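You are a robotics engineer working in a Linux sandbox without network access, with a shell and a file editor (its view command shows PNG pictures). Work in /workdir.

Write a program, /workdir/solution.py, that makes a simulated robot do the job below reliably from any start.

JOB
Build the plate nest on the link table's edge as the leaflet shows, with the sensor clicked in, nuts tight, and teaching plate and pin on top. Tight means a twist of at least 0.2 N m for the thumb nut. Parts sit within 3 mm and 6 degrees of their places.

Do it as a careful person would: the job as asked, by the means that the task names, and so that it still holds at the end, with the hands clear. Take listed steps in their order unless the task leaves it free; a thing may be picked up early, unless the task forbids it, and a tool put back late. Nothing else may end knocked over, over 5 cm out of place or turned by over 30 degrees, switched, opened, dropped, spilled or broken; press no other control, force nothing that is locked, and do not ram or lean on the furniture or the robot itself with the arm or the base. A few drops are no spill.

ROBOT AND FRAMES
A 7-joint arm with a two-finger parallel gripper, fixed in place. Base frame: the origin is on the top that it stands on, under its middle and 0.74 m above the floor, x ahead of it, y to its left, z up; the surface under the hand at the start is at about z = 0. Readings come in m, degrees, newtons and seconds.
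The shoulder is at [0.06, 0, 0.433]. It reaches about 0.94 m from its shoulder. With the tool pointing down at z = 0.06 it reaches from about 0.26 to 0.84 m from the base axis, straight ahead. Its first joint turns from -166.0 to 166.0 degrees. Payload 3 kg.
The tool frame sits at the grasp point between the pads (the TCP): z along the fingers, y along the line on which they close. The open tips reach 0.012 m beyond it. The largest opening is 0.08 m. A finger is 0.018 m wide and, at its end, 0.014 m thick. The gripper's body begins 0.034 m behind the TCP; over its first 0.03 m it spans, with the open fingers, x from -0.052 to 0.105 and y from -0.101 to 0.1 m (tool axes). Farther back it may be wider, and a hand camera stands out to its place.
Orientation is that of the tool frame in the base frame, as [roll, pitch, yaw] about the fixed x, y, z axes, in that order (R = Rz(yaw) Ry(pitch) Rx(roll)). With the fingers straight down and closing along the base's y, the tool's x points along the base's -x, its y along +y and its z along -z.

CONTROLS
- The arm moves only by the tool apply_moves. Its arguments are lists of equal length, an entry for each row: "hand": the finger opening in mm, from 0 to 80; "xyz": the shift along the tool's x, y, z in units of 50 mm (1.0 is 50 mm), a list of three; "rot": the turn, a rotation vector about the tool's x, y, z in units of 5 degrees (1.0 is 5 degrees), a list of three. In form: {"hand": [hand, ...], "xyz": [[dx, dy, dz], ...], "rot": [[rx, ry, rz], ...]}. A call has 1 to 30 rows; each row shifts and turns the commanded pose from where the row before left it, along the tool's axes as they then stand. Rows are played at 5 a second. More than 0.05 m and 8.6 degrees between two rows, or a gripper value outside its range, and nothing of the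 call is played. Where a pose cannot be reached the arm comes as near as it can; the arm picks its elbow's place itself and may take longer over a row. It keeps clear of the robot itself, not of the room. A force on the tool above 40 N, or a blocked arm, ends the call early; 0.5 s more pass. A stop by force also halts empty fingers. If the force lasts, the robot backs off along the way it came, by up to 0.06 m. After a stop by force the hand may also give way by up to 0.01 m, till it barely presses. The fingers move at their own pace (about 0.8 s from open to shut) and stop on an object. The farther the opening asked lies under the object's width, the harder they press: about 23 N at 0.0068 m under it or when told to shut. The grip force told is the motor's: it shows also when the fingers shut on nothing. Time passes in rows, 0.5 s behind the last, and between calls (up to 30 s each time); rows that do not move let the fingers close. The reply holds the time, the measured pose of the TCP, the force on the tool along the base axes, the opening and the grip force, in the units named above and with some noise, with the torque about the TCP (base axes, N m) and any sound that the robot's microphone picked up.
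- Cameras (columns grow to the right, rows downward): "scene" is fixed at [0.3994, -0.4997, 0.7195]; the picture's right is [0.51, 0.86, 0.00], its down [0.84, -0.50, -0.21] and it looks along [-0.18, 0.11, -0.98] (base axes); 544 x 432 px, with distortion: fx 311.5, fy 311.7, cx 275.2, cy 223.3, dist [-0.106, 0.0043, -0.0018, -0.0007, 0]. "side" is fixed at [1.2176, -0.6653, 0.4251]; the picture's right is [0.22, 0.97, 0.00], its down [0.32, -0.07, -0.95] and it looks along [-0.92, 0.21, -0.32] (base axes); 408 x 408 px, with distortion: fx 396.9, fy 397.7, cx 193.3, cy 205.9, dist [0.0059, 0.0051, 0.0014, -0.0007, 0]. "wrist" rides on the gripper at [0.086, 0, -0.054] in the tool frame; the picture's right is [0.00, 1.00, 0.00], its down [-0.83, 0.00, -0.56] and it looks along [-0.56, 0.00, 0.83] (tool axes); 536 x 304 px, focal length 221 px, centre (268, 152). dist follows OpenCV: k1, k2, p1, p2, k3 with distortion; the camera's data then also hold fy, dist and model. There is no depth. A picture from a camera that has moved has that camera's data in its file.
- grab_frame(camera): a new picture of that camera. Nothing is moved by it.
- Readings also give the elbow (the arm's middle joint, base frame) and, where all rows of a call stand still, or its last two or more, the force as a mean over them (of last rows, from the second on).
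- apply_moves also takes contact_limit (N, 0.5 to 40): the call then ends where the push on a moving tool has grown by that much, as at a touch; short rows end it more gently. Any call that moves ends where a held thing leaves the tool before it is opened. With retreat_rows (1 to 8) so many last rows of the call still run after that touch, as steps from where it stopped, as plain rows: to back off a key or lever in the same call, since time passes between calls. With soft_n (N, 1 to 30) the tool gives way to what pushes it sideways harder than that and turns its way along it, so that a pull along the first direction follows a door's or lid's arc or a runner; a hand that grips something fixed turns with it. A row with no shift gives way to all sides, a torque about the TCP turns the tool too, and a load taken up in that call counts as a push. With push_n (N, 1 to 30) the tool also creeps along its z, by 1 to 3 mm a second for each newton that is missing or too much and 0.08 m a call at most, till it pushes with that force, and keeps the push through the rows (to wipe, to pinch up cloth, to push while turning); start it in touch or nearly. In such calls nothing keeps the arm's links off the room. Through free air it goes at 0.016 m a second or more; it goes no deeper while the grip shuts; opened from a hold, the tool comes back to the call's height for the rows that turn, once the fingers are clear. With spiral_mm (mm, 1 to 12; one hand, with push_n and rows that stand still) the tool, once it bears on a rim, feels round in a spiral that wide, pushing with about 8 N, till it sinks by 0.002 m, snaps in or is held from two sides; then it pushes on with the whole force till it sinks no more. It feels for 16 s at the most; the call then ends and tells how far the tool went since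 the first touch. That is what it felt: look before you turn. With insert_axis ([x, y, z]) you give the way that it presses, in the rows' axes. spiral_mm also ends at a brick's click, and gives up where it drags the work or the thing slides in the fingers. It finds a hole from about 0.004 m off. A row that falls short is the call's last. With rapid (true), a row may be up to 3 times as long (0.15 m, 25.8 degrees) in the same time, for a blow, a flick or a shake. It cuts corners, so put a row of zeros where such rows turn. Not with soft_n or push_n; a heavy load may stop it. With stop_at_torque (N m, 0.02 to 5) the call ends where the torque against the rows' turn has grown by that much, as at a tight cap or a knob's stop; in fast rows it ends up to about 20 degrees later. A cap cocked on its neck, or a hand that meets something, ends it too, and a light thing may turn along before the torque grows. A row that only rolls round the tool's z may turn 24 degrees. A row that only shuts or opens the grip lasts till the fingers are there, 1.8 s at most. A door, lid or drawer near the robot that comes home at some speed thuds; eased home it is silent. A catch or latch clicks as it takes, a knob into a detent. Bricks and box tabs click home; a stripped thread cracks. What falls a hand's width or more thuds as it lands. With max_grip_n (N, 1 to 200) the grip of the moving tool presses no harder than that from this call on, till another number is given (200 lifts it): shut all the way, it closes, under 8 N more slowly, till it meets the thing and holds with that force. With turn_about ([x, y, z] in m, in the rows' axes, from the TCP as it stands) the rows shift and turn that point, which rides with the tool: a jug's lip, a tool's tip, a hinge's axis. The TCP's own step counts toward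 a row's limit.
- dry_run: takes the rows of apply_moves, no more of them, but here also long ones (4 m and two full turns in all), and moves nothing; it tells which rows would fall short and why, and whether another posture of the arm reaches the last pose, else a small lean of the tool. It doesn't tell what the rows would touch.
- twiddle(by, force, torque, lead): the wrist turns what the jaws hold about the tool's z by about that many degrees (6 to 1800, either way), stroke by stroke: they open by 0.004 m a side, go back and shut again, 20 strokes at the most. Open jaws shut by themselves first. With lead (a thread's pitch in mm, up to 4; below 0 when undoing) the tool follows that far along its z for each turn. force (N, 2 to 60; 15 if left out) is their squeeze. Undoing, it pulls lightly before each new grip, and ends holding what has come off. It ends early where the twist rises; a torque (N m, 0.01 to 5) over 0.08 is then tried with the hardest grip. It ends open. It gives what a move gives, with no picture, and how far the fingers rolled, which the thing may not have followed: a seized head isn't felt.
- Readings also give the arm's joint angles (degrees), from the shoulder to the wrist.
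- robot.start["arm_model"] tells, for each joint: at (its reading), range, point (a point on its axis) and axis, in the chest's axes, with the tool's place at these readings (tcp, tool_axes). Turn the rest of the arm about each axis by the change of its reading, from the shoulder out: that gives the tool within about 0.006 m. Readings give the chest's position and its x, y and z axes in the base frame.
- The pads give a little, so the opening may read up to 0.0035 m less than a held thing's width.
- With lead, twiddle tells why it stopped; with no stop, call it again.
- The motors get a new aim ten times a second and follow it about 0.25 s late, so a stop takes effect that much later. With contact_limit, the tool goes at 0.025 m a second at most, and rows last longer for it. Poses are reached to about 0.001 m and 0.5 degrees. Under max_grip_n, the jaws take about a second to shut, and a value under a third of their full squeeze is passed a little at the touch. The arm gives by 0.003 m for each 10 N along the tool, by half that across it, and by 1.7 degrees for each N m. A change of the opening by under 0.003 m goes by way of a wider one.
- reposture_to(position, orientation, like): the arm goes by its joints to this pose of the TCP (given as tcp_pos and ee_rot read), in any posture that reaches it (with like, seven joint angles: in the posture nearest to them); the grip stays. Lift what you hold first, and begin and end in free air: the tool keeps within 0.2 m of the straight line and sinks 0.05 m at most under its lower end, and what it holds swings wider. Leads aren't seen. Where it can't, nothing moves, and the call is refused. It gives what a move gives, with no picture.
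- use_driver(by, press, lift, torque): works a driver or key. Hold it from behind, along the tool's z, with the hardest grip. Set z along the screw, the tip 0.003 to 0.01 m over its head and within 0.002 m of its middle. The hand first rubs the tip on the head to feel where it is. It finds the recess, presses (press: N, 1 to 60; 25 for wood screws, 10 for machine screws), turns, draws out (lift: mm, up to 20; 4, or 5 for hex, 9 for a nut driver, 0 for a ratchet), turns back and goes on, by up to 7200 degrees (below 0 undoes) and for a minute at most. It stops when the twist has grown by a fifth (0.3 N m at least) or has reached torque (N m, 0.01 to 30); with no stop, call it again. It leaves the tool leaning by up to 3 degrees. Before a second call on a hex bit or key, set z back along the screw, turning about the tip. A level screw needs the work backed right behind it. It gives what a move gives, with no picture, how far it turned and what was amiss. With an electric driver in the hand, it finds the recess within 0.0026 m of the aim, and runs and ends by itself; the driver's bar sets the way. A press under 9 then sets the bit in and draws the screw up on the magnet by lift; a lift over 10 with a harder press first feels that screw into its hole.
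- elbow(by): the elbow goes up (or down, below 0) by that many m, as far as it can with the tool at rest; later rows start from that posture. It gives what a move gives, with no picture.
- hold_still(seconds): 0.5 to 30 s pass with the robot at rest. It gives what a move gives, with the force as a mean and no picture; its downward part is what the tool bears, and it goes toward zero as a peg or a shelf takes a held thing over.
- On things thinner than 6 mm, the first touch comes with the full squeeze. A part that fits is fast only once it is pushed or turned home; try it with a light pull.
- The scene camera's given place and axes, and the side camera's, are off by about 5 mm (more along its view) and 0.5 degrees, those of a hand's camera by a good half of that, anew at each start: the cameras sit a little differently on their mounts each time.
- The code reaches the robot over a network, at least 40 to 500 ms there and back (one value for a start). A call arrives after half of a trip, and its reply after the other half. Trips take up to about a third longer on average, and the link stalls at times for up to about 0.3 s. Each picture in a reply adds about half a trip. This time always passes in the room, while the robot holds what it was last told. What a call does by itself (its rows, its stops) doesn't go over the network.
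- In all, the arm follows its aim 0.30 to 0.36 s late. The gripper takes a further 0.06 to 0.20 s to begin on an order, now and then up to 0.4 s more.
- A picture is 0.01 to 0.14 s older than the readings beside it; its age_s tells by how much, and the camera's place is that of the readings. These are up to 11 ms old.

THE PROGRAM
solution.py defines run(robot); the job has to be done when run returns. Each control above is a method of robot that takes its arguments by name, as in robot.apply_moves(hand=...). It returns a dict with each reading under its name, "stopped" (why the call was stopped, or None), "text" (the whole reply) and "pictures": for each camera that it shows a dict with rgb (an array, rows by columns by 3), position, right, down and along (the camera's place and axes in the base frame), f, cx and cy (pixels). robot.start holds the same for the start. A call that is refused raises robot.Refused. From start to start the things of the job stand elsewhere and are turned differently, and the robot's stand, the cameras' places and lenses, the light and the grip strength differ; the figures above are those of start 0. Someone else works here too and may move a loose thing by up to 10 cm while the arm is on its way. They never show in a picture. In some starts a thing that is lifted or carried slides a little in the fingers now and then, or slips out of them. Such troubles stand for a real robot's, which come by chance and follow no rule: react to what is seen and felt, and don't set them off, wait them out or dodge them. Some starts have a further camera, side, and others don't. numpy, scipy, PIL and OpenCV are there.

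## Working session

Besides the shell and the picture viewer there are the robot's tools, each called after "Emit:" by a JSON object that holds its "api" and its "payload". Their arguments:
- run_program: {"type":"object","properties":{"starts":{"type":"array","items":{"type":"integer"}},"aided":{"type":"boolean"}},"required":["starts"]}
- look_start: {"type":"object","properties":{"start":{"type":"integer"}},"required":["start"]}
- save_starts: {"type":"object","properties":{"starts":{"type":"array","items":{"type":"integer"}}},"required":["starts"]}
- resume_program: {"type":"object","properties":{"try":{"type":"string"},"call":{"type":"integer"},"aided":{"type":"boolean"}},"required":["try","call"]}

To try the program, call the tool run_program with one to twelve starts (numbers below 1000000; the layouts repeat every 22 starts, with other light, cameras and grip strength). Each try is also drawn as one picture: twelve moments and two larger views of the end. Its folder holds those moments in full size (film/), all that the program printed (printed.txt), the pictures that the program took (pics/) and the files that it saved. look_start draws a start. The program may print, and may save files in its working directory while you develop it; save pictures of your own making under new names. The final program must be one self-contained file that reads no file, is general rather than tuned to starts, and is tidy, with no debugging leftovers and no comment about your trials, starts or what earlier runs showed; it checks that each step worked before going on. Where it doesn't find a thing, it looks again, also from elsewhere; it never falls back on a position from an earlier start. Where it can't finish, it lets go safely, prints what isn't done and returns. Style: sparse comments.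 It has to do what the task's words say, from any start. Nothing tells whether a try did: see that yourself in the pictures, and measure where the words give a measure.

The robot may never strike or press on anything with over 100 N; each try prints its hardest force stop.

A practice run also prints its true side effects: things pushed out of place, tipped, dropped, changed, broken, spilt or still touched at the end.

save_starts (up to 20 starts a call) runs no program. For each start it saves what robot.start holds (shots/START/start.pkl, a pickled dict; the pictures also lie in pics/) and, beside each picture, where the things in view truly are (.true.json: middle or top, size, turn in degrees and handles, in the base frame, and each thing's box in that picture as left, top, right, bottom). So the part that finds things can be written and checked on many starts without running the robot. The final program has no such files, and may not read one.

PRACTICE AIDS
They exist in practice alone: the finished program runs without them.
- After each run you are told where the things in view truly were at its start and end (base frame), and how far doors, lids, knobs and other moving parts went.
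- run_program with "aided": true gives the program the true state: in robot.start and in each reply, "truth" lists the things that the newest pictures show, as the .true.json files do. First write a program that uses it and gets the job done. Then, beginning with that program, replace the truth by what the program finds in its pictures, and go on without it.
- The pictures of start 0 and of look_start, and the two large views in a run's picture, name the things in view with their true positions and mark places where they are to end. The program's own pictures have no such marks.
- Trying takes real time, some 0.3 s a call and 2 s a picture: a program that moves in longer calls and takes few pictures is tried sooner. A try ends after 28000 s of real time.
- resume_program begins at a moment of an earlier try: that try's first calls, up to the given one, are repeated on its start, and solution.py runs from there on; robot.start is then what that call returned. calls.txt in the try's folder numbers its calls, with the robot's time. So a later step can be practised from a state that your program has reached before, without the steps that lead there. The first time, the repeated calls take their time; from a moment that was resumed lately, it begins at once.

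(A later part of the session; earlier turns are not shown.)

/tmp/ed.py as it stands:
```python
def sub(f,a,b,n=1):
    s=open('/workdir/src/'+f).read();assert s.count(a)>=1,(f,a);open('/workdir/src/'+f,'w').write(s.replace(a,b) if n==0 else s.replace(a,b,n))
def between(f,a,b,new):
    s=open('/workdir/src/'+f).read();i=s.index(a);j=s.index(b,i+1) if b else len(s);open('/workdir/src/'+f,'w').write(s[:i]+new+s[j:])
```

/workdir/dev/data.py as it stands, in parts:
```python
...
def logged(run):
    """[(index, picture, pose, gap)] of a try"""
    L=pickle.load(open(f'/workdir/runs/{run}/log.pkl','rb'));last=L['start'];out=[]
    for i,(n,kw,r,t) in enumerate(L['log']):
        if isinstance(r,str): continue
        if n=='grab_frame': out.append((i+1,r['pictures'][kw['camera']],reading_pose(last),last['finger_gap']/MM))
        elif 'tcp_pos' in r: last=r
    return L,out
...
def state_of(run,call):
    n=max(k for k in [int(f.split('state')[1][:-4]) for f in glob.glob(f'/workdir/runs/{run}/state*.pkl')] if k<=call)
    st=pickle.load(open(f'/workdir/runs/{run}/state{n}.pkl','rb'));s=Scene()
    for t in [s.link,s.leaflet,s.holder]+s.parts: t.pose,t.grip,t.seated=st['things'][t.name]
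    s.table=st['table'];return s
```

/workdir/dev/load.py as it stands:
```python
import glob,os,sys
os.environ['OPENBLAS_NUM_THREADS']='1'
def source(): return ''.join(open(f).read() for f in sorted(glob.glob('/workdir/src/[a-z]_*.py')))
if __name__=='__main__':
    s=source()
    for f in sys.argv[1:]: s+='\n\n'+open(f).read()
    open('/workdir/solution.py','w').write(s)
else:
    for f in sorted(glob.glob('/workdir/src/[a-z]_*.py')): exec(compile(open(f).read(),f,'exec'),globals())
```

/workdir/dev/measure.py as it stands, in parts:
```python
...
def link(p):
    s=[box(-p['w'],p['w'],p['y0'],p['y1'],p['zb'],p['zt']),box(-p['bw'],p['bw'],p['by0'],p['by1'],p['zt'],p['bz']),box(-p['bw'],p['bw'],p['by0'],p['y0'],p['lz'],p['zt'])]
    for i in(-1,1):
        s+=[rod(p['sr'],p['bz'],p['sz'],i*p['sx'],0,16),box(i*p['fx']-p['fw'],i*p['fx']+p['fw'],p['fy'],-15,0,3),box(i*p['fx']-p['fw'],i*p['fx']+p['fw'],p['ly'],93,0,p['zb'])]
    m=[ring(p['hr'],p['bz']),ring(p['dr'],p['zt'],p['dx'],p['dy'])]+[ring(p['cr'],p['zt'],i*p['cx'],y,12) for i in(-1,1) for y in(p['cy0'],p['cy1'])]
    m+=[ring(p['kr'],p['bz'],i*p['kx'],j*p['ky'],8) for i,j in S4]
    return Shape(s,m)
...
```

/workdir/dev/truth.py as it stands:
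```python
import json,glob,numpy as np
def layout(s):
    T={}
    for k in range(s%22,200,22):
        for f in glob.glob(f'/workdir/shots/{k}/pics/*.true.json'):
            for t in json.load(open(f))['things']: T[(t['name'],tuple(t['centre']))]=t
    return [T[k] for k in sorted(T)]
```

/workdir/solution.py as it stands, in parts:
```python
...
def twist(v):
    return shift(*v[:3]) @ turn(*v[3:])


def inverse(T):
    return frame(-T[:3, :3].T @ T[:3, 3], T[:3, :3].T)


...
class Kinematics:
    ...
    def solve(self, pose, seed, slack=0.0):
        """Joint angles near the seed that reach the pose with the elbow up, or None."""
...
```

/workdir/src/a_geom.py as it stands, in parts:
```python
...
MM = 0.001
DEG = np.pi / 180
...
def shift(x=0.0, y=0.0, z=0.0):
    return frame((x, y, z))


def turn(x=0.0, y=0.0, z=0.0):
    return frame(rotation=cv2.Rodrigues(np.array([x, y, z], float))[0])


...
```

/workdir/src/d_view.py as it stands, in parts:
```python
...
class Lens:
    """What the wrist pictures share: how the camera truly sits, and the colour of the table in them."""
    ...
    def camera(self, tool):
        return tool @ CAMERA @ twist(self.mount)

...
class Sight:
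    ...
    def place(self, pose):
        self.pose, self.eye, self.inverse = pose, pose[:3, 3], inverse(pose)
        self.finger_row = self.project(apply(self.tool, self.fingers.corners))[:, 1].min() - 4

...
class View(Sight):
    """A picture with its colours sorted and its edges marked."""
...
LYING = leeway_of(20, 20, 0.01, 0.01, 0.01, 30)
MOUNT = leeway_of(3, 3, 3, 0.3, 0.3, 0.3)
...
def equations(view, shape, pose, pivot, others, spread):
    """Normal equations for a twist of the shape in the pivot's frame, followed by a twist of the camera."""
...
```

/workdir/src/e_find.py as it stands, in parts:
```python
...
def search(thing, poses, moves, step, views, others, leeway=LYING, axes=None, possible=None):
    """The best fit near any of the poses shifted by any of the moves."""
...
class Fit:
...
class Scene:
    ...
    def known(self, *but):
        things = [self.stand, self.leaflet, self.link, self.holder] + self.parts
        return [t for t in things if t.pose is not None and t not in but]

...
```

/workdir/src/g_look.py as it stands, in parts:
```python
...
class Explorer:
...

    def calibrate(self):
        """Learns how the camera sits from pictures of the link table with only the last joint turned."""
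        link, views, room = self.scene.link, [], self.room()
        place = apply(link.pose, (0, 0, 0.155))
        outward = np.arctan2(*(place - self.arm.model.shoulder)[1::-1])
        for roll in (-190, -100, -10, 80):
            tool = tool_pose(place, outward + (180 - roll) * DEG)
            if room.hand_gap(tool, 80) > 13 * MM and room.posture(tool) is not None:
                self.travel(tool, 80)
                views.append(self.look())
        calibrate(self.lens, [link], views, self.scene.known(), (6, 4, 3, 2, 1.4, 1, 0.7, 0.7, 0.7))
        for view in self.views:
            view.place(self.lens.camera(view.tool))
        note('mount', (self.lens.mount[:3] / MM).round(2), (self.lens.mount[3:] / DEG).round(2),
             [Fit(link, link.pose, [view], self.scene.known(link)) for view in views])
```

View /workdir/view/m.png

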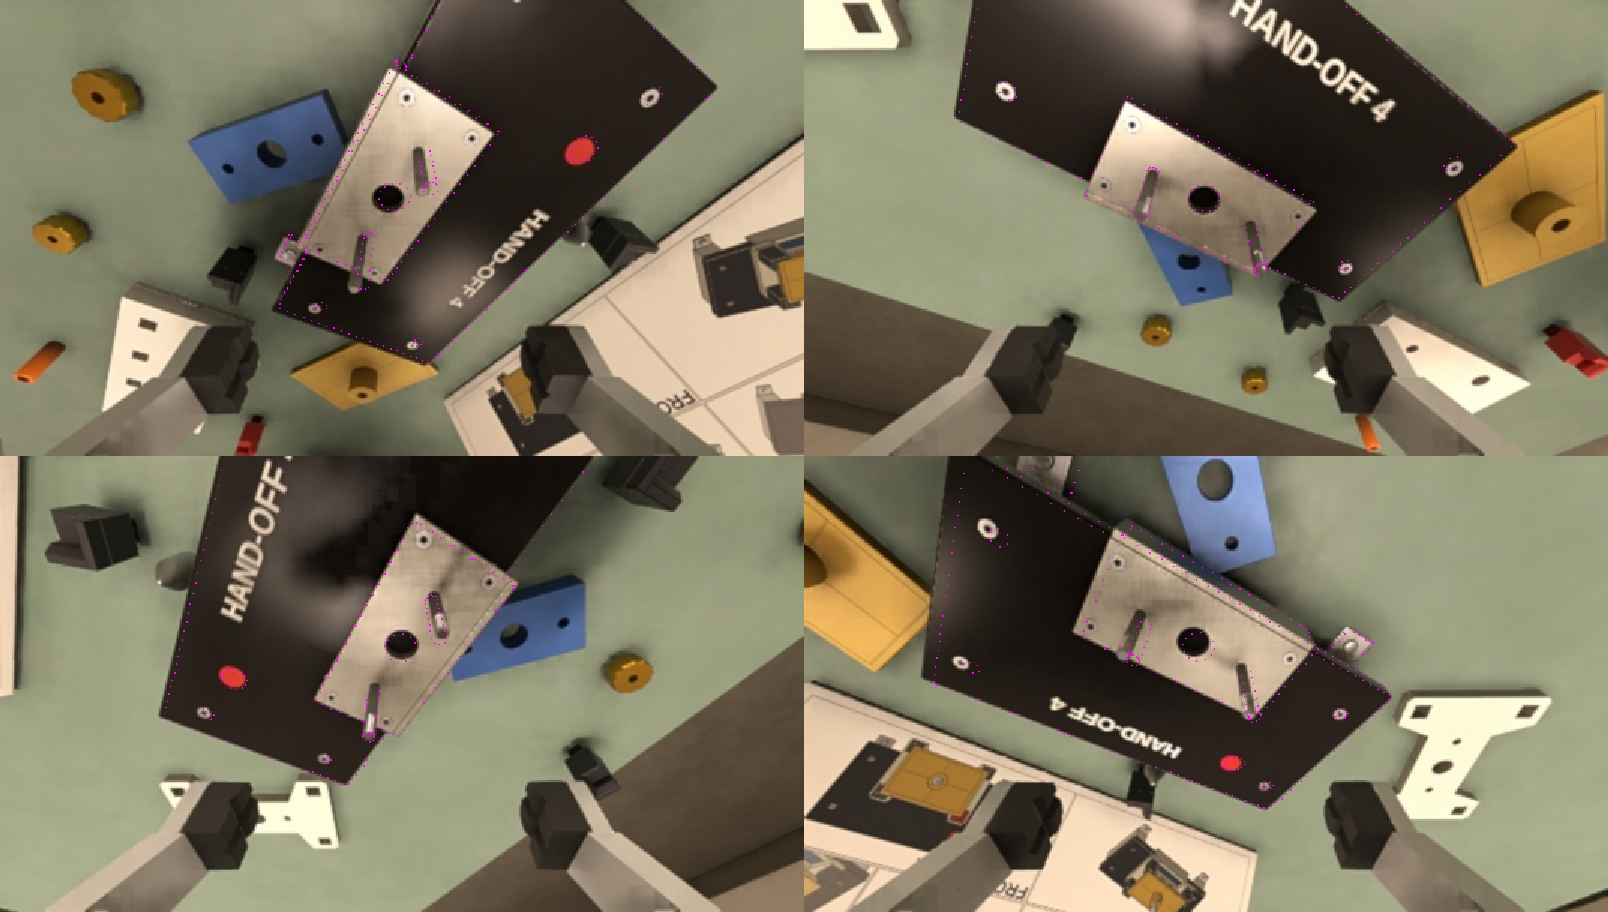

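```bash
cd /workdir; cat > dev/t18.py <<'E'
from data import *
import sys
SCH={'old':(6,4,3,2,1.4,1,.7,.7,.7),'wide':np.geomspace(12,.7,16).tolist()+[.7,.7],'long':np.geomspace(9,.7,24).tolist()}
for run in sys.argv[1:]:
    txt=open(f'/workdir/runs/{run}/notes.txt').read();m=re.search(r'\[(\d+)\] mount',txt)
    if not m: continue
    n=int(m[1]);L,P=logged(run);P=[p for p in P if p[0]<=n][-4:]
    sc=state_of(run,min(int(f.split('state')[1][:-4]) for f in glob.glob(f'/workdir/runs/{run}/state*.pkl')))
    for t in sc.parts+[sc.holder]: t.pose=None
    p0=sc.link.pose;V=[View(p,Lens(),t,g) for i,p,t,g in P];out=[]
    for k,s in SCH.items():
      for d in ((0,0,0),(4,-4,1.5)):
        lens=Lens();sc.link.pose=shift(d[0]*MM,d[1]*MM)@p0@turn(z=d[2]*DEG)
        for v in V: v.place(lens.camera(v.tool))
        calibrate(lens,[sc.link],V,sc.known(),s)
        out.append(f'{k} {Fit(sc.link,sc.link.pose,V,sc.known(sc.link)).edge:.2f}')
    print(run,*out,(lens.mount[:3]/MM).round(1),(lens.mount[3:]/DEG).round(2),flush=True)
E
cd runs; A=$(ls -d 017_* 018_start2*); B=$(ls -d 018_start3* 018_start4*); cd ..; (python3 dev/t18.py $A > /tmp/a.txt & python3 dev/t18.py $B > /tmp/b.txt; wait); cat /tmp/a.txt /tmp/b.txt
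```

```text
017_start0 old 0.61 old 0.61 wide 0.61 wide 0.61 long 0.61 long 0.61 [1.7 0.5 2.2] [-0.05  0.08  0.03]
017_start19 old 0.61 old 0.59 wide 0.61 wide 0.61 long 0.61 long 0.61 [-0.5  1.3  0.5] [-0.45  0.08  0.05]
017_start3 old 0.64 old 0.62 wide 0.64 wide 0.64 long 0.64 long 0.64 [-0.8  1.1  1.5] [-0.31  0.03  0.03]
017_start9 old 0.64 old 0.38 wide 0.64 wide 0.64 long 0.64 long 0.64 [-0.4 -0.1  4. ] [-0.48 -0.08 -0.04]
018_start22 old 0.59 old 0.59 wide 0.59 wide 0.59 long 0.59 long 0.59 [ 1.7 -1.7 -0.9] [-0.25 -0.08 -0.08]
018_start23 old 0.61 old 0.23 wide 0.61 wide 0.61 long 0.61 long 0.61 [-0.7 -3.9  0.9] [ 0.15 -0.23 -0.14]
018_start24 old 0.62 old 0.43 wide 0.62 wide 0.62 long 0.62 long 0.62 [-2.  -2.3  2.2] [ 0.04 -0.13 -0.06]
018_start26 old 0.55 old 0.14 wide 0.61 wide 0.61 long 0.61 long 0.61 [3.4 1.7 4.1] [0.17 0.21 0.07]
018_start27 old 0.65 old 0.36 wide 0.65 wide 0.66 long 0.65 long 0.66 [-1.6  1.8  1.1] [-0.11 -0.    0.05]
018_start28 old 0.62 old 0.28 wide 0.62 wide 0.62 long 0.62 long 0.62 [-2.4  2.8 -3.2] [-0.29  0.1   0.1 ]
018_start29 old 0.62 old 0.62 wide 0.62 wide 0.62 long 0.62 long 0.62 [ 0.8 -1.4 -3.6] [-0.61 -0.17 -0.13]
018_start31 old 0.63 old 0.62 wide 0.63 wide 0.63 long 0.63 long 0.63 [-1.3 -0.5  1.5] [-0.24  0.2   0.16]
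018_start33 old 0.63 old 0.63 wide 0.64 wide 0.64 long 0.63 long 0.64 [-2.8 -1.6 -1.8] [-0.3   0.08  0.07]
018_start40 old 0.59 old 0.35 wide 0.59 wide 0.59 long 0.59 long 0.59 [-0.9  0.3  4.3] [-0.08  0.05  0.05]
018_start42 old 0.66 old 0.66 wide 0.66 wide 0.66 long 0.66 long 0.66 [-2.  -0.5 -2.7] [-0.34  0.22  0.18]
```

```bash
cd /workdir; cat > /tmp/e3.py <<'E'
exec(open('/tmp/ed.py').read())
sub('g_look.py','''        calibrate(self.lens, [link], views, self.scene.known(), (6, 4, 3, 2, 1.4, 1, 0.7, 0.7, 0.7))
''','''        for spread in (12, 20, 8):
            calibrate(self.lens, link, views, self.scene.known(link), spread)
            if Fit(link, link.pose, views, self.scene.known(link)).edge > 0.45:
                break
''')
between('d_view.py','def calibrate(',None,'''def calibrate(lens, thing, views, others, spread):
    """Fits the camera's seat together with the place of a thing that was seen from several sides."""
    weights = np.r_[LYING, MOUNT] ** -2.0
    for spread in np.geomspace(spread, 0.7, 24):
        H, g, pivot = np.diag(weights), -weights * np.r_[np.zeros(6), lens.mount], shift(*thing.centre)
        for view in views:
            matrix, vector = equations(view, thing.shape, thing.pose, pivot, others, spread)
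            H, g = H + matrix, g + vector
        change = np.linalg.solve(H, g)
        thing.pose = pivot @ twist(change[:6]) @ inverse(pivot) @ thing.pose
        lens.mount = lens.mount + change[6:]
        for view in views:
            view.place(lens.camera(view.tool))
''')
E
python3 /tmp/e3.py; python3 dev/load.py dev/rec.py; python3 -c "import ast;ast.parse(open('solution.py').read())"; python3 -m pyflakes solution.py 2>&1 | head; cp -r src bak/src_019
```

```text
python3.13: No module named pyflakes
```

Emit:
{"api": "run_program", "payload": {"starts": [44,58,62,64,55,30,32,34,35,37,38,39]}}

```text
start 44: the program ran to its end; ended at 2085 s after 708 calls; force stops 0; side effects: none; picture: runs/019_start44/film.png
truly, at the start (base frame, m): height spacer middle [0.059, -0.31, 0.009], turned -179.0 degrees; nest deck middle [0.035, -0.192, 0.005], turned -176.0 degrees; corner guide middle [0.68, -0.52, 0.022], turned -105.0 degrees; corner guide middle [0.622, -0.535, 0.022], turned -26.0 degrees; corner guide middle [0.426, -0.524, 0.022], turned -104.0 degrees; corner guide middle [0.471, -0.556, 0.022], turned -5.0 degrees; teaching plate middle [0.542, -0.298, 0.015], turned -16.0 degrees; teaching pin middle [0.398, -0.444, 0.025], turned -105.0 degrees; plate sensor middle [0.727, -0.307, 0.018], turned 177.0 degrees; thumb nut middle [0.203, -0.487, 0.009], turned 57.0 degrees; thumb nut middle [0.366, -0.393, 0.009], turned -44.0 degrees; leaflet middle [0.368, -0.11, 0.133], turned -2.0 degrees
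truly, at the end (base frame, m): height spacer middle [0.3, -0.35, 0.061], turned -179.0 degrees; nest deck middle [0.3, -0.35, 0.075], turned 1.0 degrees; corner guide middle [0.68, -0.52, 0.022], turned -105.0 degrees; corner guide middle [0.622, -0.535, 0.022], turned -26.0 degrees; corner guide middle [0.426, -0.524, 0.022], turned -104.0 degrees; corner guide middle [0.471, -0.556, 0.022], turned -5.0 degrees; teaching plate middle [0.542, -0.298, 0.015], turned -16.0 degrees; teaching pin middle [0.398, -0.444, 0.025], turned -105.0 degrees; plate sensor middle [0.3, -0.35, 0.063], turned -152.0 degrees; thumb nut middle [0.329, -0.35, 0.089], turned 3.0 degrees; thumb nut middle [0.27, -0.35, 0.088], turned 76.0 degrees; leaflet middle [0.368, -0.11, 0.133], turned -2.0 degrees; parts holder middle [0.6, -0.43, 0.01], turned 0.0 degrees
Trying again: the arm was stopped on its way.
Trying again: the second nut does not get tight.
Trying again: the second nut does not get tight.
Trying again: the second nut does not get tight.
Trying again: the second nut does not get tight.
Trying again: the second nut does not get tight.
Trying again: the second nut does not get tight.
Trying again: the second nut does not get tight.
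Trying again: the second nut does not get tight.
Trying again: the second nut does not get tight.
Trying again: the second nut does not get tight.
Trying again: the second nut does not get tight.
Trying again: the second nut does not get tight.
Stopping: the second nut could not be fitted.
Not done: second nut, red guide, first black guide, second black guide, third black guide, plate, pin
cpu 96 real 3753 calls 708

start 58: the program ran to its end; ended at 910 s after 391 calls; force stops 0; side effects: none; picture: runs/019_start58/film.png
truly, at the start (base frame, m): height spacer middle [0.741, 0.345, 0.009], turned 175.0 degrees; nest deck middle [0.851, 0.18, 0.005], turned -86.0 degrees; corner guide middle [0.465, 0.451, 0.022], turned -163.0 degrees; corner guide middle [0.267, 0.265, 0.022], turned 102.0 degrees; corner guide middle [0.394, 0.422, 0.022], turned -28.0 degrees; corner guide middle [0.415, 0.238, 0.011], turned -70.0 degrees; teaching plate middle [0.295, 0.167, 0.015], turned -178.0 degrees; teaching pin middle [0.406, 0.172, 0.025], turned -50.0 degrees; plate sensor middle [0.122, 0.443, 0.018], turned 141.0 degrees; thumb nut middle [0.172, 0.476, 0.009], turned 54.0 degrees; thumb nut middle [0.493, 0.343, 0.009], turned -164.0 degrees; parts holder middle [0.25, 0.38, 0.01], turned 180.0 degrees
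truly, at the end (base frame, m): height spacer middle [0.55, 0.3, 0.061], turned 180.0 degrees; nest deck middle [0.55, 0.299, 0.075], turned 180.0 degrees; corner guide middle [0.489, 0.259, 0.089], turned 180.0 degrees; corner guide middle [0.612, 0.259, 0.089], turned -90.0 degrees; corner guide middle [0.489, 0.34, 0.089], turned 90.0 degrees; corner guide middle [0.612, 0.34, 0.089], turned 0.0 degrees; teaching plate middle [0.55, 0.299, 0.116], turned 180.0 degrees; teaching pin middle [0.55, 0.299, 0.136], turned -24.0 degrees; plate sensor middle [0.55, 0.3, 0.063], turned -9.0 degrees; thumb nut middle [0.52, 0.3, 0.088], turned 34.0 degrees; thumb nut middle [0.58, 0.3, 0.088], turned 119.0 degrees; leaflet middle [0.554, -0.008, 0.133], turned -178.0 degrees; parts holder middle [0.25, 0.38, 0.01], turned 180.0 degrees
Trying again: the third black guide did not come down on the table.
The plate nest is built.
cpu 202 real 1815 calls 391

start 62: the program ran to its end; ended at 386 s after 116 calls; force stops 0; side effects: none; picture: runs/019_start62/film.png
truly, at the start (base frame, m): height spacer middle [0.758, -0.245, 0.009], turned -175.0 degrees; nest deck middle [0.725, -0.483, 0.005], turned 80.0 degrees; corner guide middle [0.645, -0.113, 0.022], turned -122.0 degrees; corner guide middle [0.466, 0.185, 0.022], turned -141.0 degrees; corner guide middle [0.635, -0.026, 0.022], turned -21.0 degrees; corner guide middle [0.308, 0.222, 0.022], turned 48.0 degrees; teaching plate middle [0.265, -0.12, 0.015], turned 55.0 degrees; teaching pin middle [0.517, 0.035, 0.025], turned 119.0 degrees; plate sensor middle [0.322, 0.035, 0.018], turned 141.0 degrees; thumb nut middle [0.379, -0.133, 0.009], turned 30.0 degrees; thumb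 nut middle [0.549, -0.07, 0.009], turned 46.0 degrees; parts holder middle [0.375, 0.092, 0.01], turned 135.0 degrees
truly, at the end (base frame, m): height spacer middle [0.53, -0.177, 0.061], turned 135.0 degrees; nest deck middle [0.53, -0.177, 0.075], turned -45.0 degrees; corner guide middle [0.645, -0.113, 0.022], turned -122.0 degrees; corner guide middle [0.466, 0.185, 0.022], turned -141.0 degrees; corner guide middle [0.635, -0.026, 0.022], turned -21.0 degrees; corner guide middle [0.308, 0.222, 0.022], turned 48.0 degrees; teaching plate middle [0.265, -0.12, 0.015], turned 55.0 degrees; teaching pin middle [0.517, 0.035, 0.025], turned 119.0 degrees; plate sensor middle [0.53, -0.177, 0.063], turned 81.0 degrees; thumb nut middle [0.379, -0.133, 0.009], turned 30.0 degrees; thumb nut middle [0.549, -0.07, 0.009], turned 46.0 degrees; parts holder middle [0.375, 0.092, 0.01], turned 135.0 degrees
Trying again: the deck has left the fingers.
Stopping: the deck is nowhere to be seen.
Not done: deck, first nut, second nut, red guide, first black guide, second black guide, third black guide, plate, pin
cpu 188 real 909 calls 116

start 64: the program ran to its end; ended at 916 s after 380 calls; force stops 0; side effects: none; picture: runs/019_start64/film.png
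truly, at the start (base frame, m): height spacer middle [0.306, 0.08, 0.009], turned 66.0 degrees; nest deck middle [0.173, 0.24, 0.005], turned -38.0 degrees; corner guide middle [0.766, 0.392, 0.022], turned 99.0 degrees; corner guide middle [0.688, 0.329, 0.022], turned 166.0 degrees; corner guide middle [0.357, 0.459, 0.022], turned -13.0 degrees; corner guide middle [0.632, 0.296, 0.022], turned -91.0 degrees; teaching plate middle [0.511, 0.584, 0.015], turned -137.0 degrees; teaching pin middle [0.43, 0.127, 0.025], turned 165.0 degrees; plate sensor middle [0.493, 0.323, 0.018], turned -96.0 degrees; thumb nut middle [0.574, 0.283, 0.009], turned -7.0 degrees; thumb nut middle [0.396, 0.197, 0.009], turned 152.0 degrees; leaflet middle [0.171, 0.564, 0.133], turned 42.0 degrees
truly, at the end (base frame, m): height spacer middle [0.389, 0.318, 0.061], turned 45.0 degrees; nest deck middle [0.389, 0.318, 0.075], turned 45.0 degrees; corner guide middle [0.374, 0.246, 0.089], turned -135.0 degrees; corner guide middle [0.316, 0.303, 0.089], turned 135.0 degrees; corner guide middle [0.404, 0.39, 0.089], turned 45.0 degrees; corner guide middle [0.461, 0.332, 0.089], turned -45.0 degrees; teaching plate middle [0.388, 0.317, 0.116], turned -135.0 degrees; teaching pin middle [0.48, 0.14, 0.008], turned 90.0 degrees; plate sensor middle [0.389, 0.318, 0.063], turned -156.0 degrees; thumb nut middle [0.41, 0.339, 0.088], turned -30.0 degrees; thumb nut middle [0.368, 0.297, 0.088], turned -86.0 degrees; parts holder middle [0.658, 0.474, 0.01], turned 45.0 degrees
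Trying again: the arm was stopped on its way.
Trying again: the pin has left the fingers.
Trying again: the pin cannot be reached.
Trying again: the pin cannot be reached.
Trying again: the pin cannot be reached.
Trying again: the pin cannot be reached.
Trying again: the pin cannot be reached.
Trying again: the pin cannot be reached.
Trying again: the pin cannot be reached.
Trying again: the pin cannot be reached.
Trying again: the pin cannot be reached.
Trying again: the arm cannot swing that way.
Trying again: the arm cannot swing that way.
Stopping: the pin could not be fitted.
Not done: pin
cpu 223 real 1843 calls 380

start 55: the program ran to its end; ended at 823 s after 326 calls; force stops 0; side effects: none; picture: runs/019_start55/film.png
truly, at the start (base frame, m): height spacer middle [0.508, -0.684, 0.009], turned 88.0 degrees; nest deck middle [0.357, -0.667, 0.005], turned -133.0 degrees; corner guide middle [0.491, -0.371, 0.022], turned -21.0 degrees; corner guide middle [0.522, -0.179, 0.022], turned -14.0 degrees; corner guide middle [0.405, -0.361, 0.022], turned -84.0 degrees; corner guide middle [0.32, -0.228, 0.022], turned -117.0 degrees; teaching plate middle [0.387, 0.104, 0.015], turned -176.0 degrees; teaching pin middle [0.225, -0.031, 0.025], turned 169.0 degrees; plate sensor middle [0.258, -0.071, 0.018], turned 172.0 degrees; thumb nut middle [0.163, -0.202, 0.009], turned -100.0 degrees; thumb nut middle [0.548, -0.489, 0.009], turned -148.0 degrees; parts holder middle [0.43, -0.1, 0.01], turned 90.0 degrees
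truly, at the end (base frame, m): height spacer middle [0.35, -0.4, 0.061], turned 91.0 degrees; nest deck middle [0.35, -0.4, 0.075], turned 90.0 degrees; corner guide middle [0.39, -0.338, 0.089], turned 0.0 degrees; corner guide middle [0.31, -0.462, 0.089], turned -180.0 degrees; corner guide middle [0.309, -0.338, 0.089], turned 90.0 degrees; corner guide middle [0.391, -0.461, 0.089], turned -90.0 degrees; teaching plate middle [0.35, -0.4, 0.116], turned 91.0 degrees; teaching pin middle [0.35, -0.399, 0.136], turned -27.0 degrees; plate sensor middle [0.35, -0.4, 0.063], turned -143.0 degrees; thumb nut middle [0.35, -0.43, 0.088], turned -34.0 degrees; thumb nut middle [0.35, -0.37, 0.088], turned -107.0 degrees; leaflet middle [0.096, -0.475, 0.133], turned 79.0 degrees; parts holder middle [0.43, -0.1, 0.01], turned 90.0 degrees
The plate nest is built.
cpu 154 real 1759 calls 326

start 30: the program ran to its end; ended at 692 s after 301 calls; force stops 0; side effects: none; picture: runs/019_start30/film.png
truly, at the start (base frame, m): height spacer middle [0.77, -0.073, 0.009], turned 64.0 degrees; nest deck middle [0.693, -0.442, 0.005], turned 75.0 degrees; corner guide middle [0.58, 0.154, 0.022], turned -85.0 degrees; corner guide middle [0.496, 0.252, 0.022], turned -74.0 degrees; corner guide middle [0.605, 0.081, 0.022], turned -6.0 degrees; corner guide middle [0.655, 0.133, 0.022], turned 5.0 degrees; teaching plate middle [0.339, 0.021, 0.015], turned 176.0 degrees; teaching pin middle [0.408, 0.345, 0.025], turned 167.0 degrees; plate sensor middle [0.613, -0.01, 0.018], turned 48.0 degrees; thumb nut middle [0.67, -0.043, 0.009], turned -11.0 degrees; thumb nut middle [0.516, 0.085, 0.009], turned 78.0 degrees; parts holder middle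 [0.41, 0.198, 0.01], turned 135.0 degrees; leaflet middle [0.358, -0.309, 0.133], turned 145.0 degrees
truly, at the end (base frame, m): height spacer middle [0.566, -0.071, 0.061], turned -45.0 degrees; nest deck middle [0.566, -0.071, 0.075], turned 135.0 degrees; corner guide middle [0.551, 0.001, 0.089], turned 45.0 degrees; corner guide middle [0.581, -0.143, 0.089], turned -135.0 degrees; corner guide middle [0.494, -0.056, 0.089], turned 135.0 degrees; corner guide middle [0.638, -0.086, 0.089], turned -45.0 degrees; teaching plate middle [0.565, -0.071, 0.116], turned 135.0 degrees; teaching pin middle [0.565, -0.071, 0.136], turned -174.0 degrees; plate sensor middle [0.566, -0.071, 0.063], turned -58.0 degrees; thumb nut middle [0.544, -0.05, 0.088], turned 20.0 degrees; thumb nut middle [0.587, -0.092, 0.088], turned 18.0 degrees; leaflet middle [0.358, -0.309, 0.133], turned 145.0 degrees; parts holder middle [0.41, 0.198, 0.01], turned 135.0 degrees
The plate nest is built.
cpu 101 real 1425 calls 301

start 32: the program ran to its end; ended at 923 s after 343 calls; force stops 0; side effects: none; picture: runs/019_start32/film.png
truly, at the start (base frame, m): height spacer middle [0.451, 0.044, 0.009], turned 8.0 degrees; nest deck middle [0.268, 0.019, 0.005], turned -143.0 degrees; corner guide middle [0.582, 0.267, 0.022], turned -172.0 degrees; corner guide middle [0.565, 0.357, 0.022], turned 0.0 degrees; corner guide middle [0.677, 0.22, 0.022], turned -146.0 degrees; corner guide middle [0.602, 0.102, 0.022], turned 142.0 degrees; teaching plate middle [0.541, 0.486, 0.015], turned 130.0 degrees; teaching pin middle [0.568, 0.162, 0.025], turned -42.0 degrees; plate sensor middle [0.642, 0.501, 0.018], turned 27.0 degrees; thumb nut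 middle [0.522, 0.227, 0.009], turned -131.0 degrees; thumb nut middle [0.817, 0.319, 0.009], turned 23.0 degrees
truly, at the end (base frame, m): height spacer middle [0.46, 0.248, 0.061], turned 45.0 degrees; nest deck middle [0.459, 0.247, 0.075], turned -135.0 degrees; corner guide middle [0.475, 0.319, 0.089], turned 45.0 degrees; corner guide middle [0.387, 0.233, 0.089], turned 135.0 degrees; corner guide middle [0.444, 0.175, 0.089], turned -135.0 degrees; corner guide middle [0.531, 0.261, 0.089], turned -45.0 degrees; teaching plate middle [0.458, 0.247, 0.116], turned 45.0 degrees; teaching pin middle [0.458, 0.248, 0.136], turned -87.0 degrees; plate sensor middle [0.46, 0.247, 0.063], turned 87.0 degrees; thumb nut middle [0.438, 0.226, 0.088], turned 132.0 degrees; thumb nut middle [0.481, 0.269, 0.088], turned 11.0 degrees; leaflet middle [0.326, 0.546, 0.133], turned 41.0 degrees; parts holder middle [0.728, 0.403, 0.01], turned 45.0 degrees
Trying again: the pin is not where it was.
Trying again: the pin is not where it was.
The plate nest is built.
cpu 187 real 1805 calls 343

start 34: the program ran to its end; ended at 808 s after 334 calls; force stops 0; side effects: none; picture: runs/019_start34/film.png
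truly, at the start (base frame, m): height spacer middle [0.705, -0.063, 0.009], turned -151.0 degrees; nest deck middle [0.743, -0.276, 0.005], turned -70.0 degrees; corner guide middle [0.457, 0.041, 0.022], turned -72.0 degrees; corner guide middle [0.216, 0.145, 0.022], turned 99.0 degrees; corner guide middle [0.658, -0.007, 0.022], turned -143.0 degrees; corner guide middle [0.615, -0.041, 0.022], turned 161.0 degrees; teaching plate middle [0.315, 0.086, 0.015], turned 135.0 degrees; teaching pin middle [0.569, 0.107, 0.025], turned -120.0 degrees; plate sensor middle [0.422, 0.063, 0.018], turned -143.0 degrees; thumb nut middle [0.255, 0.188, 0.009], turned -89.0 degrees; thumb nut middle [0.631, 0.124, 0.009], turned 81.0 degrees; parts holder middle [0.41, 0.198, 0.01], turned 135.0 degrees; leaflet middle [0.359, -0.34, 0.133], turned 139.0 degrees
truly, at the end (base frame, m): height spacer middle [0.566, -0.071, 0.061], turned 136.0 degrees; nest deck middle [0.566, -0.071, 0.075], turned -46.0 degrees; corner guide middle [0.638, -0.087, 0.089], turned -46.0 degrees; corner guide middle [0.579, -0.143, 0.089], turned -136.0 degrees; corner guide middle [0.552, 0.002, 0.089], turned 44.0 degrees; corner guide middle [0.494, -0.054, 0.089], turned 134.0 degrees; teaching plate middle [0.566, -0.069, 0.116], turned 134.0 degrees; teaching pin middle [0.566, -0.069, 0.136], turned -121.0 degrees; plate sensor middle [0.566, -0.071, 0.063], turned -158.0 degrees; thumb nut middle [0.587, -0.092, 0.088], turned 54.0 degrees; thumb nut middle [0.544, -0.05, 0.088], turned 93.0 degrees; leaflet middle [0.359, -0.34, 0.133], turned 139.0 degrees; parts holder middle [0.41, 0.198, 0.01], turned 135.0 degrees
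Trying again: the deck could not be got at.
Trying again: the deck is not where it was.
The plate nest is built.
cpu 116 real 1652 calls 334

start 35: the program ran to its end; ended at 796 s after 310 calls; force stops 0; side effects: none; picture: runs/019_start35/film.png
truly, at the start (base frame, m): height spacer middle [0.446, -0.501, 0.009], turned 44.0 degrees; nest deck middle [0.29, -0.559, 0.005], turned 65.0 degrees; corner guide middle [0.443, 0.085, 0.022], turned -7.0 degrees; corner guide middle [0.419, -0.186, 0.022], turned -121.0 degrees; corner guide middle [0.468, -0.057, 0.022], turned 112.0 degrees; corner guide middle [0.335, -0.191, 0.022], turned 79.0 degrees; teaching plate middle [0.222, -0.1, 0.015], turned -36.0 degrees; teaching pin middle [0.372, -0.315, 0.025], turned -110.0 degrees; plate sensor middle [0.383, 0.128, 0.018], turned 136.0 degrees; thumb nut middle [0.395, -0.271, 0.009], turned -12.0 degrees; thumb nut middle [0.452, -0.419, 0.009], turned -36.0 degrees; parts holder middle [0.38, -0.05, 0.01], turned 90.0 degrees
truly, at the end (base frame, m): height spacer middle [0.3, -0.35, 0.061], turned -90.0 degrees; nest deck middle [0.3, -0.35, 0.075], turned -90.0 degrees; corner guide middle [0.259, -0.289, 0.089], turned 90.0 degrees; corner guide middle [0.26, -0.412, 0.089], turned -179.0 degrees; corner guide middle [0.341, -0.412, 0.089], turned -90.0 degrees; corner guide middle [0.34, -0.288, 0.089], turned 0.0 degrees; teaching plate middle [0.3, -0.35, 0.116], turned 90.0 degrees; teaching pin middle [0.3, -0.35, 0.136], turned -49.0 degrees; plate sensor middle [0.3, -0.35, 0.063], turned 76.0 degrees; thumb nut middle [0.3, -0.38, 0.088], turned 2.0 degrees; thumb nut middle [0.3, -0.32, 0.088], turned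 -26.0 degrees; leaflet middle [0.095, -0.473, 0.133], turned 89.0 degrees; parts holder middle [0.38, -0.05, 0.01], turned 90.0 degrees
The plate nest is built.
cpu 156 real 1702 calls 310

start 37: the program ran to its end; ended at 762 s after 321 calls; force stops 0; side effects: none; picture: runs/019_start37/film.png
truly, at the start (base frame, m): height spacer middle [0.723, -0.038, 0.009], turned 34.0 degrees; nest deck middle [0.748, -0.268, 0.005], turned -67.0 degrees; corner guide middle [0.587, -0.049, 0.022], turned -136.0 degrees; corner guide middle [0.483, 0.016, 0.022], turned 162.0 degrees; corner guide middle [0.643, -0.137, 0.022], turned 174.0 degrees; corner guide middle [0.283, 0.116, 0.022], turned 76.0 degrees; teaching plate middle [0.397, -0.049, 0.015], turned -126.0 degrees; teaching pin middle [0.41, -0.24, 0.025], turned 4.0 degrees; plate sensor middle [0.504, 0.212, 0.018], turned 162.0 degrees; thumb nut middle [0.357, -0.159, 0.009], turned 33.0 degrees; thumb nut middle [0.311, 0.279, 0.009], turned 22.0 degrees; leaflet middle [0.384, -0.422, 0.133], turned 136.0 degrees
truly, at the end (base frame, m): height spacer middle [0.566, -0.142, 0.061], turned -45.0 degrees; nest deck middle [0.566, -0.141, 0.075], turned 135.0 degrees; corner guide middle [0.551, -0.069, 0.089], turned 45.0 degrees; corner guide middle [0.581, -0.214, 0.089], turned -135.0 degrees; corner guide middle [0.494, -0.126, 0.089], turned 135.0 degrees; corner guide middle [0.638, -0.156, 0.089], turned -45.0 degrees; teaching plate middle [0.567, -0.141, 0.116], turned -45.0 degrees; teaching pin middle [0.567, -0.141, 0.136], turned 155.0 degrees; plate sensor middle [0.566, -0.141, 0.063], turned 147.0 degrees; thumb nut middle [0.587, -0.163, 0.088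], turned 158.0 degrees; thumb nut middle [0.544, -0.12, 0.088], turned -7.0 degrees; leaflet middle [0.384, -0.422, 0.133], turned 136.0 degrees; parts holder middle [0.41, 0.127, 0.01], turned 135.0 degrees
The plate nest is built.
cpu 123 real 1574 calls 321

start 38: the program ran to its end; ended at 578 s after 222 calls; force stops 0; side effects: none; picture: runs/019_start38/film.png
truly, at the start (base frame, m): height spacer middle [0.432, -0.506, 0.009], turned 72.0 degrees; nest deck middle [0.298, -0.711, 0.005], turned 0.0 degrees; corner guide middle [0.424, -0.381, 0.022], turned -178.0 degrees; corner guide middle [0.466, -0.183, 0.022], turned -139.0 degrees; corner guide middle [0.505, -0.126, 0.022], turned -138.0 degrees; corner guide middle [0.492, -0.287, 0.022], turned 139.0 degrees; teaching plate middle [0.254, -0.135, 0.015], turned 93.0 degrees; teaching pin middle [0.38, -0.294, 0.025], turned -116.0 degrees; plate sensor middle [0.244, -0.231, 0.018], turned -155.0 degrees; thumb nut middle [0.35, -0.488, 0.009], turned -10.0 degrees; thumb nut middle [0.49, -0.01, 0.009], turned -75.0 degrees; parts holder middle [0.38, -0.15, 0.01], turned 90.0 degrees
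truly, at the end (base frame, m): height spacer middle [0.3, -0.45, 0.061], turned -90.0 degrees; nest deck middle [0.3, -0.45, 0.075], turned -90.0 degrees; corner guide middle [0.424, -0.381, 0.022], turned -178.0 degrees; corner guide middle [0.466, -0.183, 0.022], turned -139.0 degrees; corner guide middle [0.505, -0.126, 0.022], turned -138.0 degrees; corner guide middle [0.492, -0.287, 0.022], turned 139.0 degrees; teaching plate middle [0.254, -0.135, 0.015], turned 93.0 degrees; teaching pin middle [0.38, -0.294, 0.025], turned -116.0 degrees; plate sensor middle [0.3, -0.45, 0.063], turned 176.0 degrees; thumb nut middle [0.35, -0.488, 0.009], turned -10.0 degrees; thumb nut middle [0.3, -0.48, 0.088], turned -90.0 degrees; leaflet middle [0.061, -0.444, 0.133], turned 86.0 degrees
Trying again: the second nut is not where it was.
Trying again: the second nut is not where it was.
Trying again: the second nut is not where it was.
Stopping: the second nut is nowhere to be seen.
Not done: second nut, red guide, first black guide, second black guide, third black guide, plate, pin
cpu 226 real 1199 calls 222

start 39: the program ran to its end; ended at 1119 s after 390 calls; force stops 0; side effects: none; picture: runs/019_start39/film.png
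truly, at the start (base frame, m): height spacer middle [0.54, -0.309, 0.009], turned 163.0 degrees; nest deck middle [0.64, -0.448, 0.005], turned -94.0 degrees; corner guide middle [0.339, -0.24, 0.022], turned -175.0 degrees; corner guide middle [0.355, -0.005, 0.022], turned 5.0 degrees; corner guide middle [0.296, 0.289, 0.022], turned -165.0 degrees; corner guide middle [0.207, 0.253, 0.022], turned 100.0 degrees; teaching plate middle [0.203, -0.052, 0.015], turned -151.0 degrees; teaching pin middle [0.27, 0.245, 0.025], turned -24.0 degrees; plate sensor middle [0.414, 0.112, 0.018], turned -106.0 degrees; thumb nut middle [0.265, -0.213, 0.009], turned 52.0 degrees; thumb nut middle [0.666, -0.16, 0.009], turned -84.0 degrees; parts holder middle [0.269, 0.127, 0.01], turned 135.0 degrees
truly, at the end (base frame, m): height spacer middle [0.424, -0.141, 0.061], turned 135.0 degrees; nest deck middle [0.424, -0.142, 0.075], turned 135.0 degrees; corner guide middle [0.352, -0.127, 0.089], turned 135.0 degrees; corner guide middle [0.439, -0.214, 0.089], turned -134.0 degrees; corner guide middle [0.496, -0.156, 0.09], turned -45.0 degrees; corner guide middle [0.409, -0.069, 0.089], turned 45.0 degrees; teaching plate middle [0.423, -0.142, 0.116], turned -45.0 degrees; teaching pin middle [0.423, -0.142, 0.136], turned -41.0 degrees; plate sensor middle [0.424, -0.141, 0.063], turned -121.0 degrees; thumb nut middle [0.445, -0.163, 0.088], turned 44.0 degrees; thumb nut middle [0.403, -0.12, 0.088], turned -35.0 degrees; leaflet middle [0.233, -0.41, 0.133], turned 143.0 degrees; parts holder middle [0.269, 0.127, 0.01], turned 135.0 degrees
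Trying again: the arm was stopped on its way.
Trying again: the arm was stopped on its way.
Trying again: the arm was stopped on its way.
The plate nest is built.
cpu 297 real 2201 calls 390
```

```bash
cd /workdir; grep -n -E "OUT|dragged|TROUBLE|GONE" runs/019_start44/notes.txt | cut -c1-220 | head -12; grep -n "PLAN second nut" runs/019_start44/notes.txt; awk '/PLAN second nut/{f=1} f' runs/019_start44/notes.txt | cut -c1-190 | head -75
```

```text
19:[15] OUT deck inf None ('drag', ((-56.7, -40, 5), (np.float64(-1.0), np.float64(6.123233995736766e-17), np.float64(0.0)), 10, 0), [-137.5, -62.5, 0.0, 0.0, 0.0, 0.0]) None
23:[23] dragged 34.0 [0.9, 0.5, -0.6]
25:[26] OUT first nut 3.6 (False, (20, -3), 0.0) None None
100:[179] TROUBLE the arm was stopped on its way
136:[285] TROUBLE the second nut does not get tight
149:[323] TROUBLE the second nut does not get tight
162:[361] TROUBLE the second nut does not get tight
175:[399] TROUBLE the second nut does not get tight
188:[437] TROUBLE the second nut does not get tight
201:[475] TROUBLE the second nut does not get tight
214:[513] TROUBLE the second nut does not get tight
228:[555] TROUBLE the second nut does not get tight
95:[169] PLAN second nut 0.4 ((0, 0), 0.0)
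104:[186] PLAN second nut 0.4 ((0, 0), 0.0)
[169] PLAN second nut 0.4 ((0, 0), 0.0)
[173] hover second nut e0.46 c0.97 px195 at [ 203.4 -486.9    0. ] up1.00 [ 0.  -0.4  0. ]
[175] at second nut e0.44 c0.99 px511 at [ 2.032e+02 -4.870e+02  3.000e-01] up1.00 [-0.2 -0.1  0.3] arm [1.6 0.8 0. ]
[176] gap 25.3 34.3
[179] STOP reposture_to the held thing left the tool; the commanded pose is now the measured one
[179] TROUBLE the arm was stopped on its way
[182] second nut None
[184] second nut e0.67 c0.48 px148 at [ 150.  -478.2   -0. ] up1.00
[186] second nut e0.54 c0.76 px333 at [ 147.9 -478.2   -0. ] up1.00
[186] PLAN second nut 0.4 ((0, 0), 0.0)
[189] hover second nut e0.40 c0.97 px200 at [ 150.2 -475.7   -0. ] up1.00 [ 2.3  2.4 -0. ]
[191] at second nut e0.28 c0.99 px500 at [ 150.3 -475.6   -0.5] up1.00 [ 0.1  0.2 -0.5] arm [ 0.2 -0.8 -2.9]
[192] gap 25.7 33.8
[196] grip  e0.30 [0.2, 0.1, 0.2, -0.0, -0.1, -0.0] e0.35 [-0.4, 0.1, 1.5, -0.2, 0.4, -0.0] e0.44 [-2.2, 0.0, 2.2, 0.1, -1.9, 0.0]
[196] base link table e0.77 c0.91 px461 at [ 3.003e+02 -3.501e+02 -1.000e-01] up1.00 [ 0.4 -0.3  0. ]
[198] STOP apply_moves stopped in row 4: it sank and bears again, or is held from two sides; the commanded pose is now the measured one
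[198] press [-2.7  1.3 -6.9] []
[201] seat second nut e0.15 c0.76 px211 at [ 330.3 -349.8   86.3] up1.00 [0.4 0.3 0.5] 0.5 proud e0.22 [0.5 0.4 3.1]
[206] turn 270 left 5.3 -0.02 [0.2 0.8 0.1] [0.7, -0.6, -0.2] 
[211] turn 270 left 4.6 0.02 [ 0.4 -0.2 -0. ] [-0.8, -1.0, 3.8] 
[216] turn 270 left 3.8 0.02 [ 0.3 -0.1 -0.7] [-0.6, -1.6, 2.3] 
[221] turn 270 left 3.1 -0.02 [ 0.3 -0.  -1.2] [-0.7, 2.1, 1.5] 
[226] turn 270 left 2.3 0.04 [ 0.  -0.2 -1. ] [0.6, 3.5, 6.3] 
[231] turn 270 left 1.6 0.06 [ 0.4 -0.4 -1.8] [-3.1, 1.6, 4.8] 
[236] turn 252 left 0.9 0.0 [ 0.4 -0.4 -2.8] [-0.3, 0.0, 3.8] 
[237] turn 18 left 0.8 0.0 [ 0.   0.4 -2.7] [0.2, -1.1, 2.9] 
[242] turn 140 left 0.5 -0.04 [-0.1 -0.2 -2.6] [-0.5, -0.3, 0.6] 
[243] turn 130 left 0.1 0.01 [-0.2 -0.3 -2.3] [0.1, 0.5, 0.2] 
[248] turn 140 left -0.3 -0.02 [-0.3 -0.2 -2.1] [-0.4, -0.9, 0.2] 
[249] turn 130 left -0.7 -0.01 [ 0.4  0.3 -2.2] [-0.7, -0.4, 0.5] 
[254] turn 140 left -1.0 -0.03 [-0.2  0.1 -1.9] [-0.3, 0.3, -0.1] 
[255] turn 130 left -1.4 -0.01 [-0.6  0.3 -1.9] [0.1, -0.4, 0.1] 
[260] turn 140 left -1.8 0.0 [-0.2 -0.1 -0.2] [0.7, -0.7, 1.4] 
[261] turn 130 left -2.2 0.02 [-0.2 -0.  -0.2] [2.4, 2.3, 1.4] 
[266] turn 140 left -2.5 -0.01 [0.2 0.1 0.5] [-0.2, -0.2, -0.1] 
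[267] turn 130 left -2.9 0.01 [-0.9 -0.4 -0.6] [0.5, -0.3, -0.4] 
[272] turn 140 left -3.3 0.01 [-0.8  0.3  0.9] [-0.1, -1.0, 2.1] 
[273] turn 130 left -3.7 0.03 [ 0.5 -0.1  1.2] [-0.4, 2.0, 3.2] 
[278] turn 140 left -4.0 0.07 [ 0.5 -0.3  2.2] [-1.1, 2.0, 5.1] 
[281] seat second nut e0.14 c0.97 px212 at [ 329.7 -350.    79.3] up1.00 [-0.2  0.  -0.4] 0.4 proud e0.13 [ 0.2 -0.1  2.8]
[285] seat second nut e0.28 c0.53 px343 at [ 330.3 -350.2   79.3] up1.00 [ 0.4 -0.2 -0.4] 0.3 proud e0.22 [ 0.4 -0.1  2.2]
[285] TROUBLE the second nut does not get tight
[290] turn 140 left -0.4 0.01 [0.7 0.2 0.7] [-0.9, -0.3, 3.3] 
[291] turn 130 left -0.8 0.01 [ 0.3 -0.7  1.5] [-0.4, 0.7, 0.2] 
[296] turn 140 left -1.1 -0.04 [0.1 0.5 0.9] [-0.4, 0.2, 0.0] 
[297] turn 130 left -1.5 -0.05 [-0.1  0.6  0.7] [1.6, -1.8, -0.8] 
[302] turn 140 left -1.9 0.07 [-0.1 -0.3  2.1] [-1.6, 2.2, 4.3] 
[303] turn 130 left -2.2 0.0 [0.4 0.1 2.1] [-0.4, 0.8, 3.4] 
[308] turn 140 left -2.6 0.01 [ 1.  -0.2  2.2] [3.3, -1.0, 0.0] 
[309] turn 130 left -3.0 -0.04 [-0.5 -0.9  2.4] [-3.2, -2.1, -0.3] 
[314] turn 140 left -3.4 0.03 [ 0.4 -0.1  3.2] [-0.2, 0.3, 0.2] 
[315] turn 130 left -3.8 -0.01 [-0.3 -0.   2.6] [-0.5, -0.4, 0.0] 
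[320] turn 140 left -4.1 0.04 [-0.7 -0.   4. ] [1.3, -1.0, 1.6] 
[323] seat second nut e0.16 c0.97 px207 at [ 329.8 -350.2   79.4] up1.00 [-0.1 -0.1 -0.3] 0.1 proud e0.21 [ 0.1 -0.2  5.7]
[323] TROUBLE the second nut does not get tight
[328] turn 140 left -0.4 0.05 [-2.  -0.   0.8] [-0.4, 1.9, 3.9] 
[329] turn 130 left -0.8 0.02 [1.3 1.  0.7] [5.0, 2.0, 3.5] 
[334] turn 140 left -1.1 -0.01 [-0.4 -0.1  1.8] [0.8, -0.7, -0.7] 
[335] turn 130 left -1.5 0.01 [-0.2  0.2  1. ] [-0.4, 0.0, 1.1] 
[340] turn 140 left -1.9 0.01 [-0.3  0.4  2.2] [-0.7, 0.1, 4.8] 
[341] turn 130 left -2.2 0.01 [0.1 0.1 2.2] [2.0, 1.7, 1.0] 
[346] turn 140 left -2.6 0.0 [0.1 0.7 2.7] [-0.3, -0.4, 0.6] 
[347] turn 130 left -3.0 0.0 [ 0.4 -0.3  2.6] [-0.1, -0.2, 0.4] 
[352] turn 140 left -3.4 0.01 [0.3 0.3 3.3] [2.9, -2.0, 0.3] 
[353] turn 130 left -3.8 0.03 [-0.1  0.2  4.3] [-0.8, -2.3, 0.6] 
[358] turn 140 left -4.1 0.01 [ 0.  -0.4  3.6] [0.4, -0.4, -0.8] 
[361] seat second nut e0.16 c0.97 px211 at [ 329.7 -350.2   79.5] up1.00 [-0.2 -0.1 -0.2] 0.1 proud e0.11 [-0.1 -0.2  2.6]
[361] TROUBLE the second nut does not get tight
[366] turn 140 left -0.4 0.01 [ 0.8 -0.5 -0.3] [1.4, 2.6, -0.7] 
[367] turn 130 left -0.8 0.01 [-0.6 -0.3 -0.5] [-2.1, -3.1, 0.3] 
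[372] turn 140 left -1.1 -0.02 [-0.5  0.5  1.8] [0.8, 0.2, 1.1] 
[373] turn 130 left -1.5 0.03 [-0.5  0.1  1.7] [-0.6, 1.4, 4.4] 
[378] turn 140 left -1.9 0.01 [-0.5 -0.3  2.1] [1.3, 2.8, 4.4] 
[379] turn 130 left -2.2 -0.01 [-0.4 -0.   2.1] [-0.4, 0.1, -0.2] 
[384] turn 140 left -2.6 -0.02 [0.  0.1 2.6] [-0.4, 0.2, 0.3] 
```

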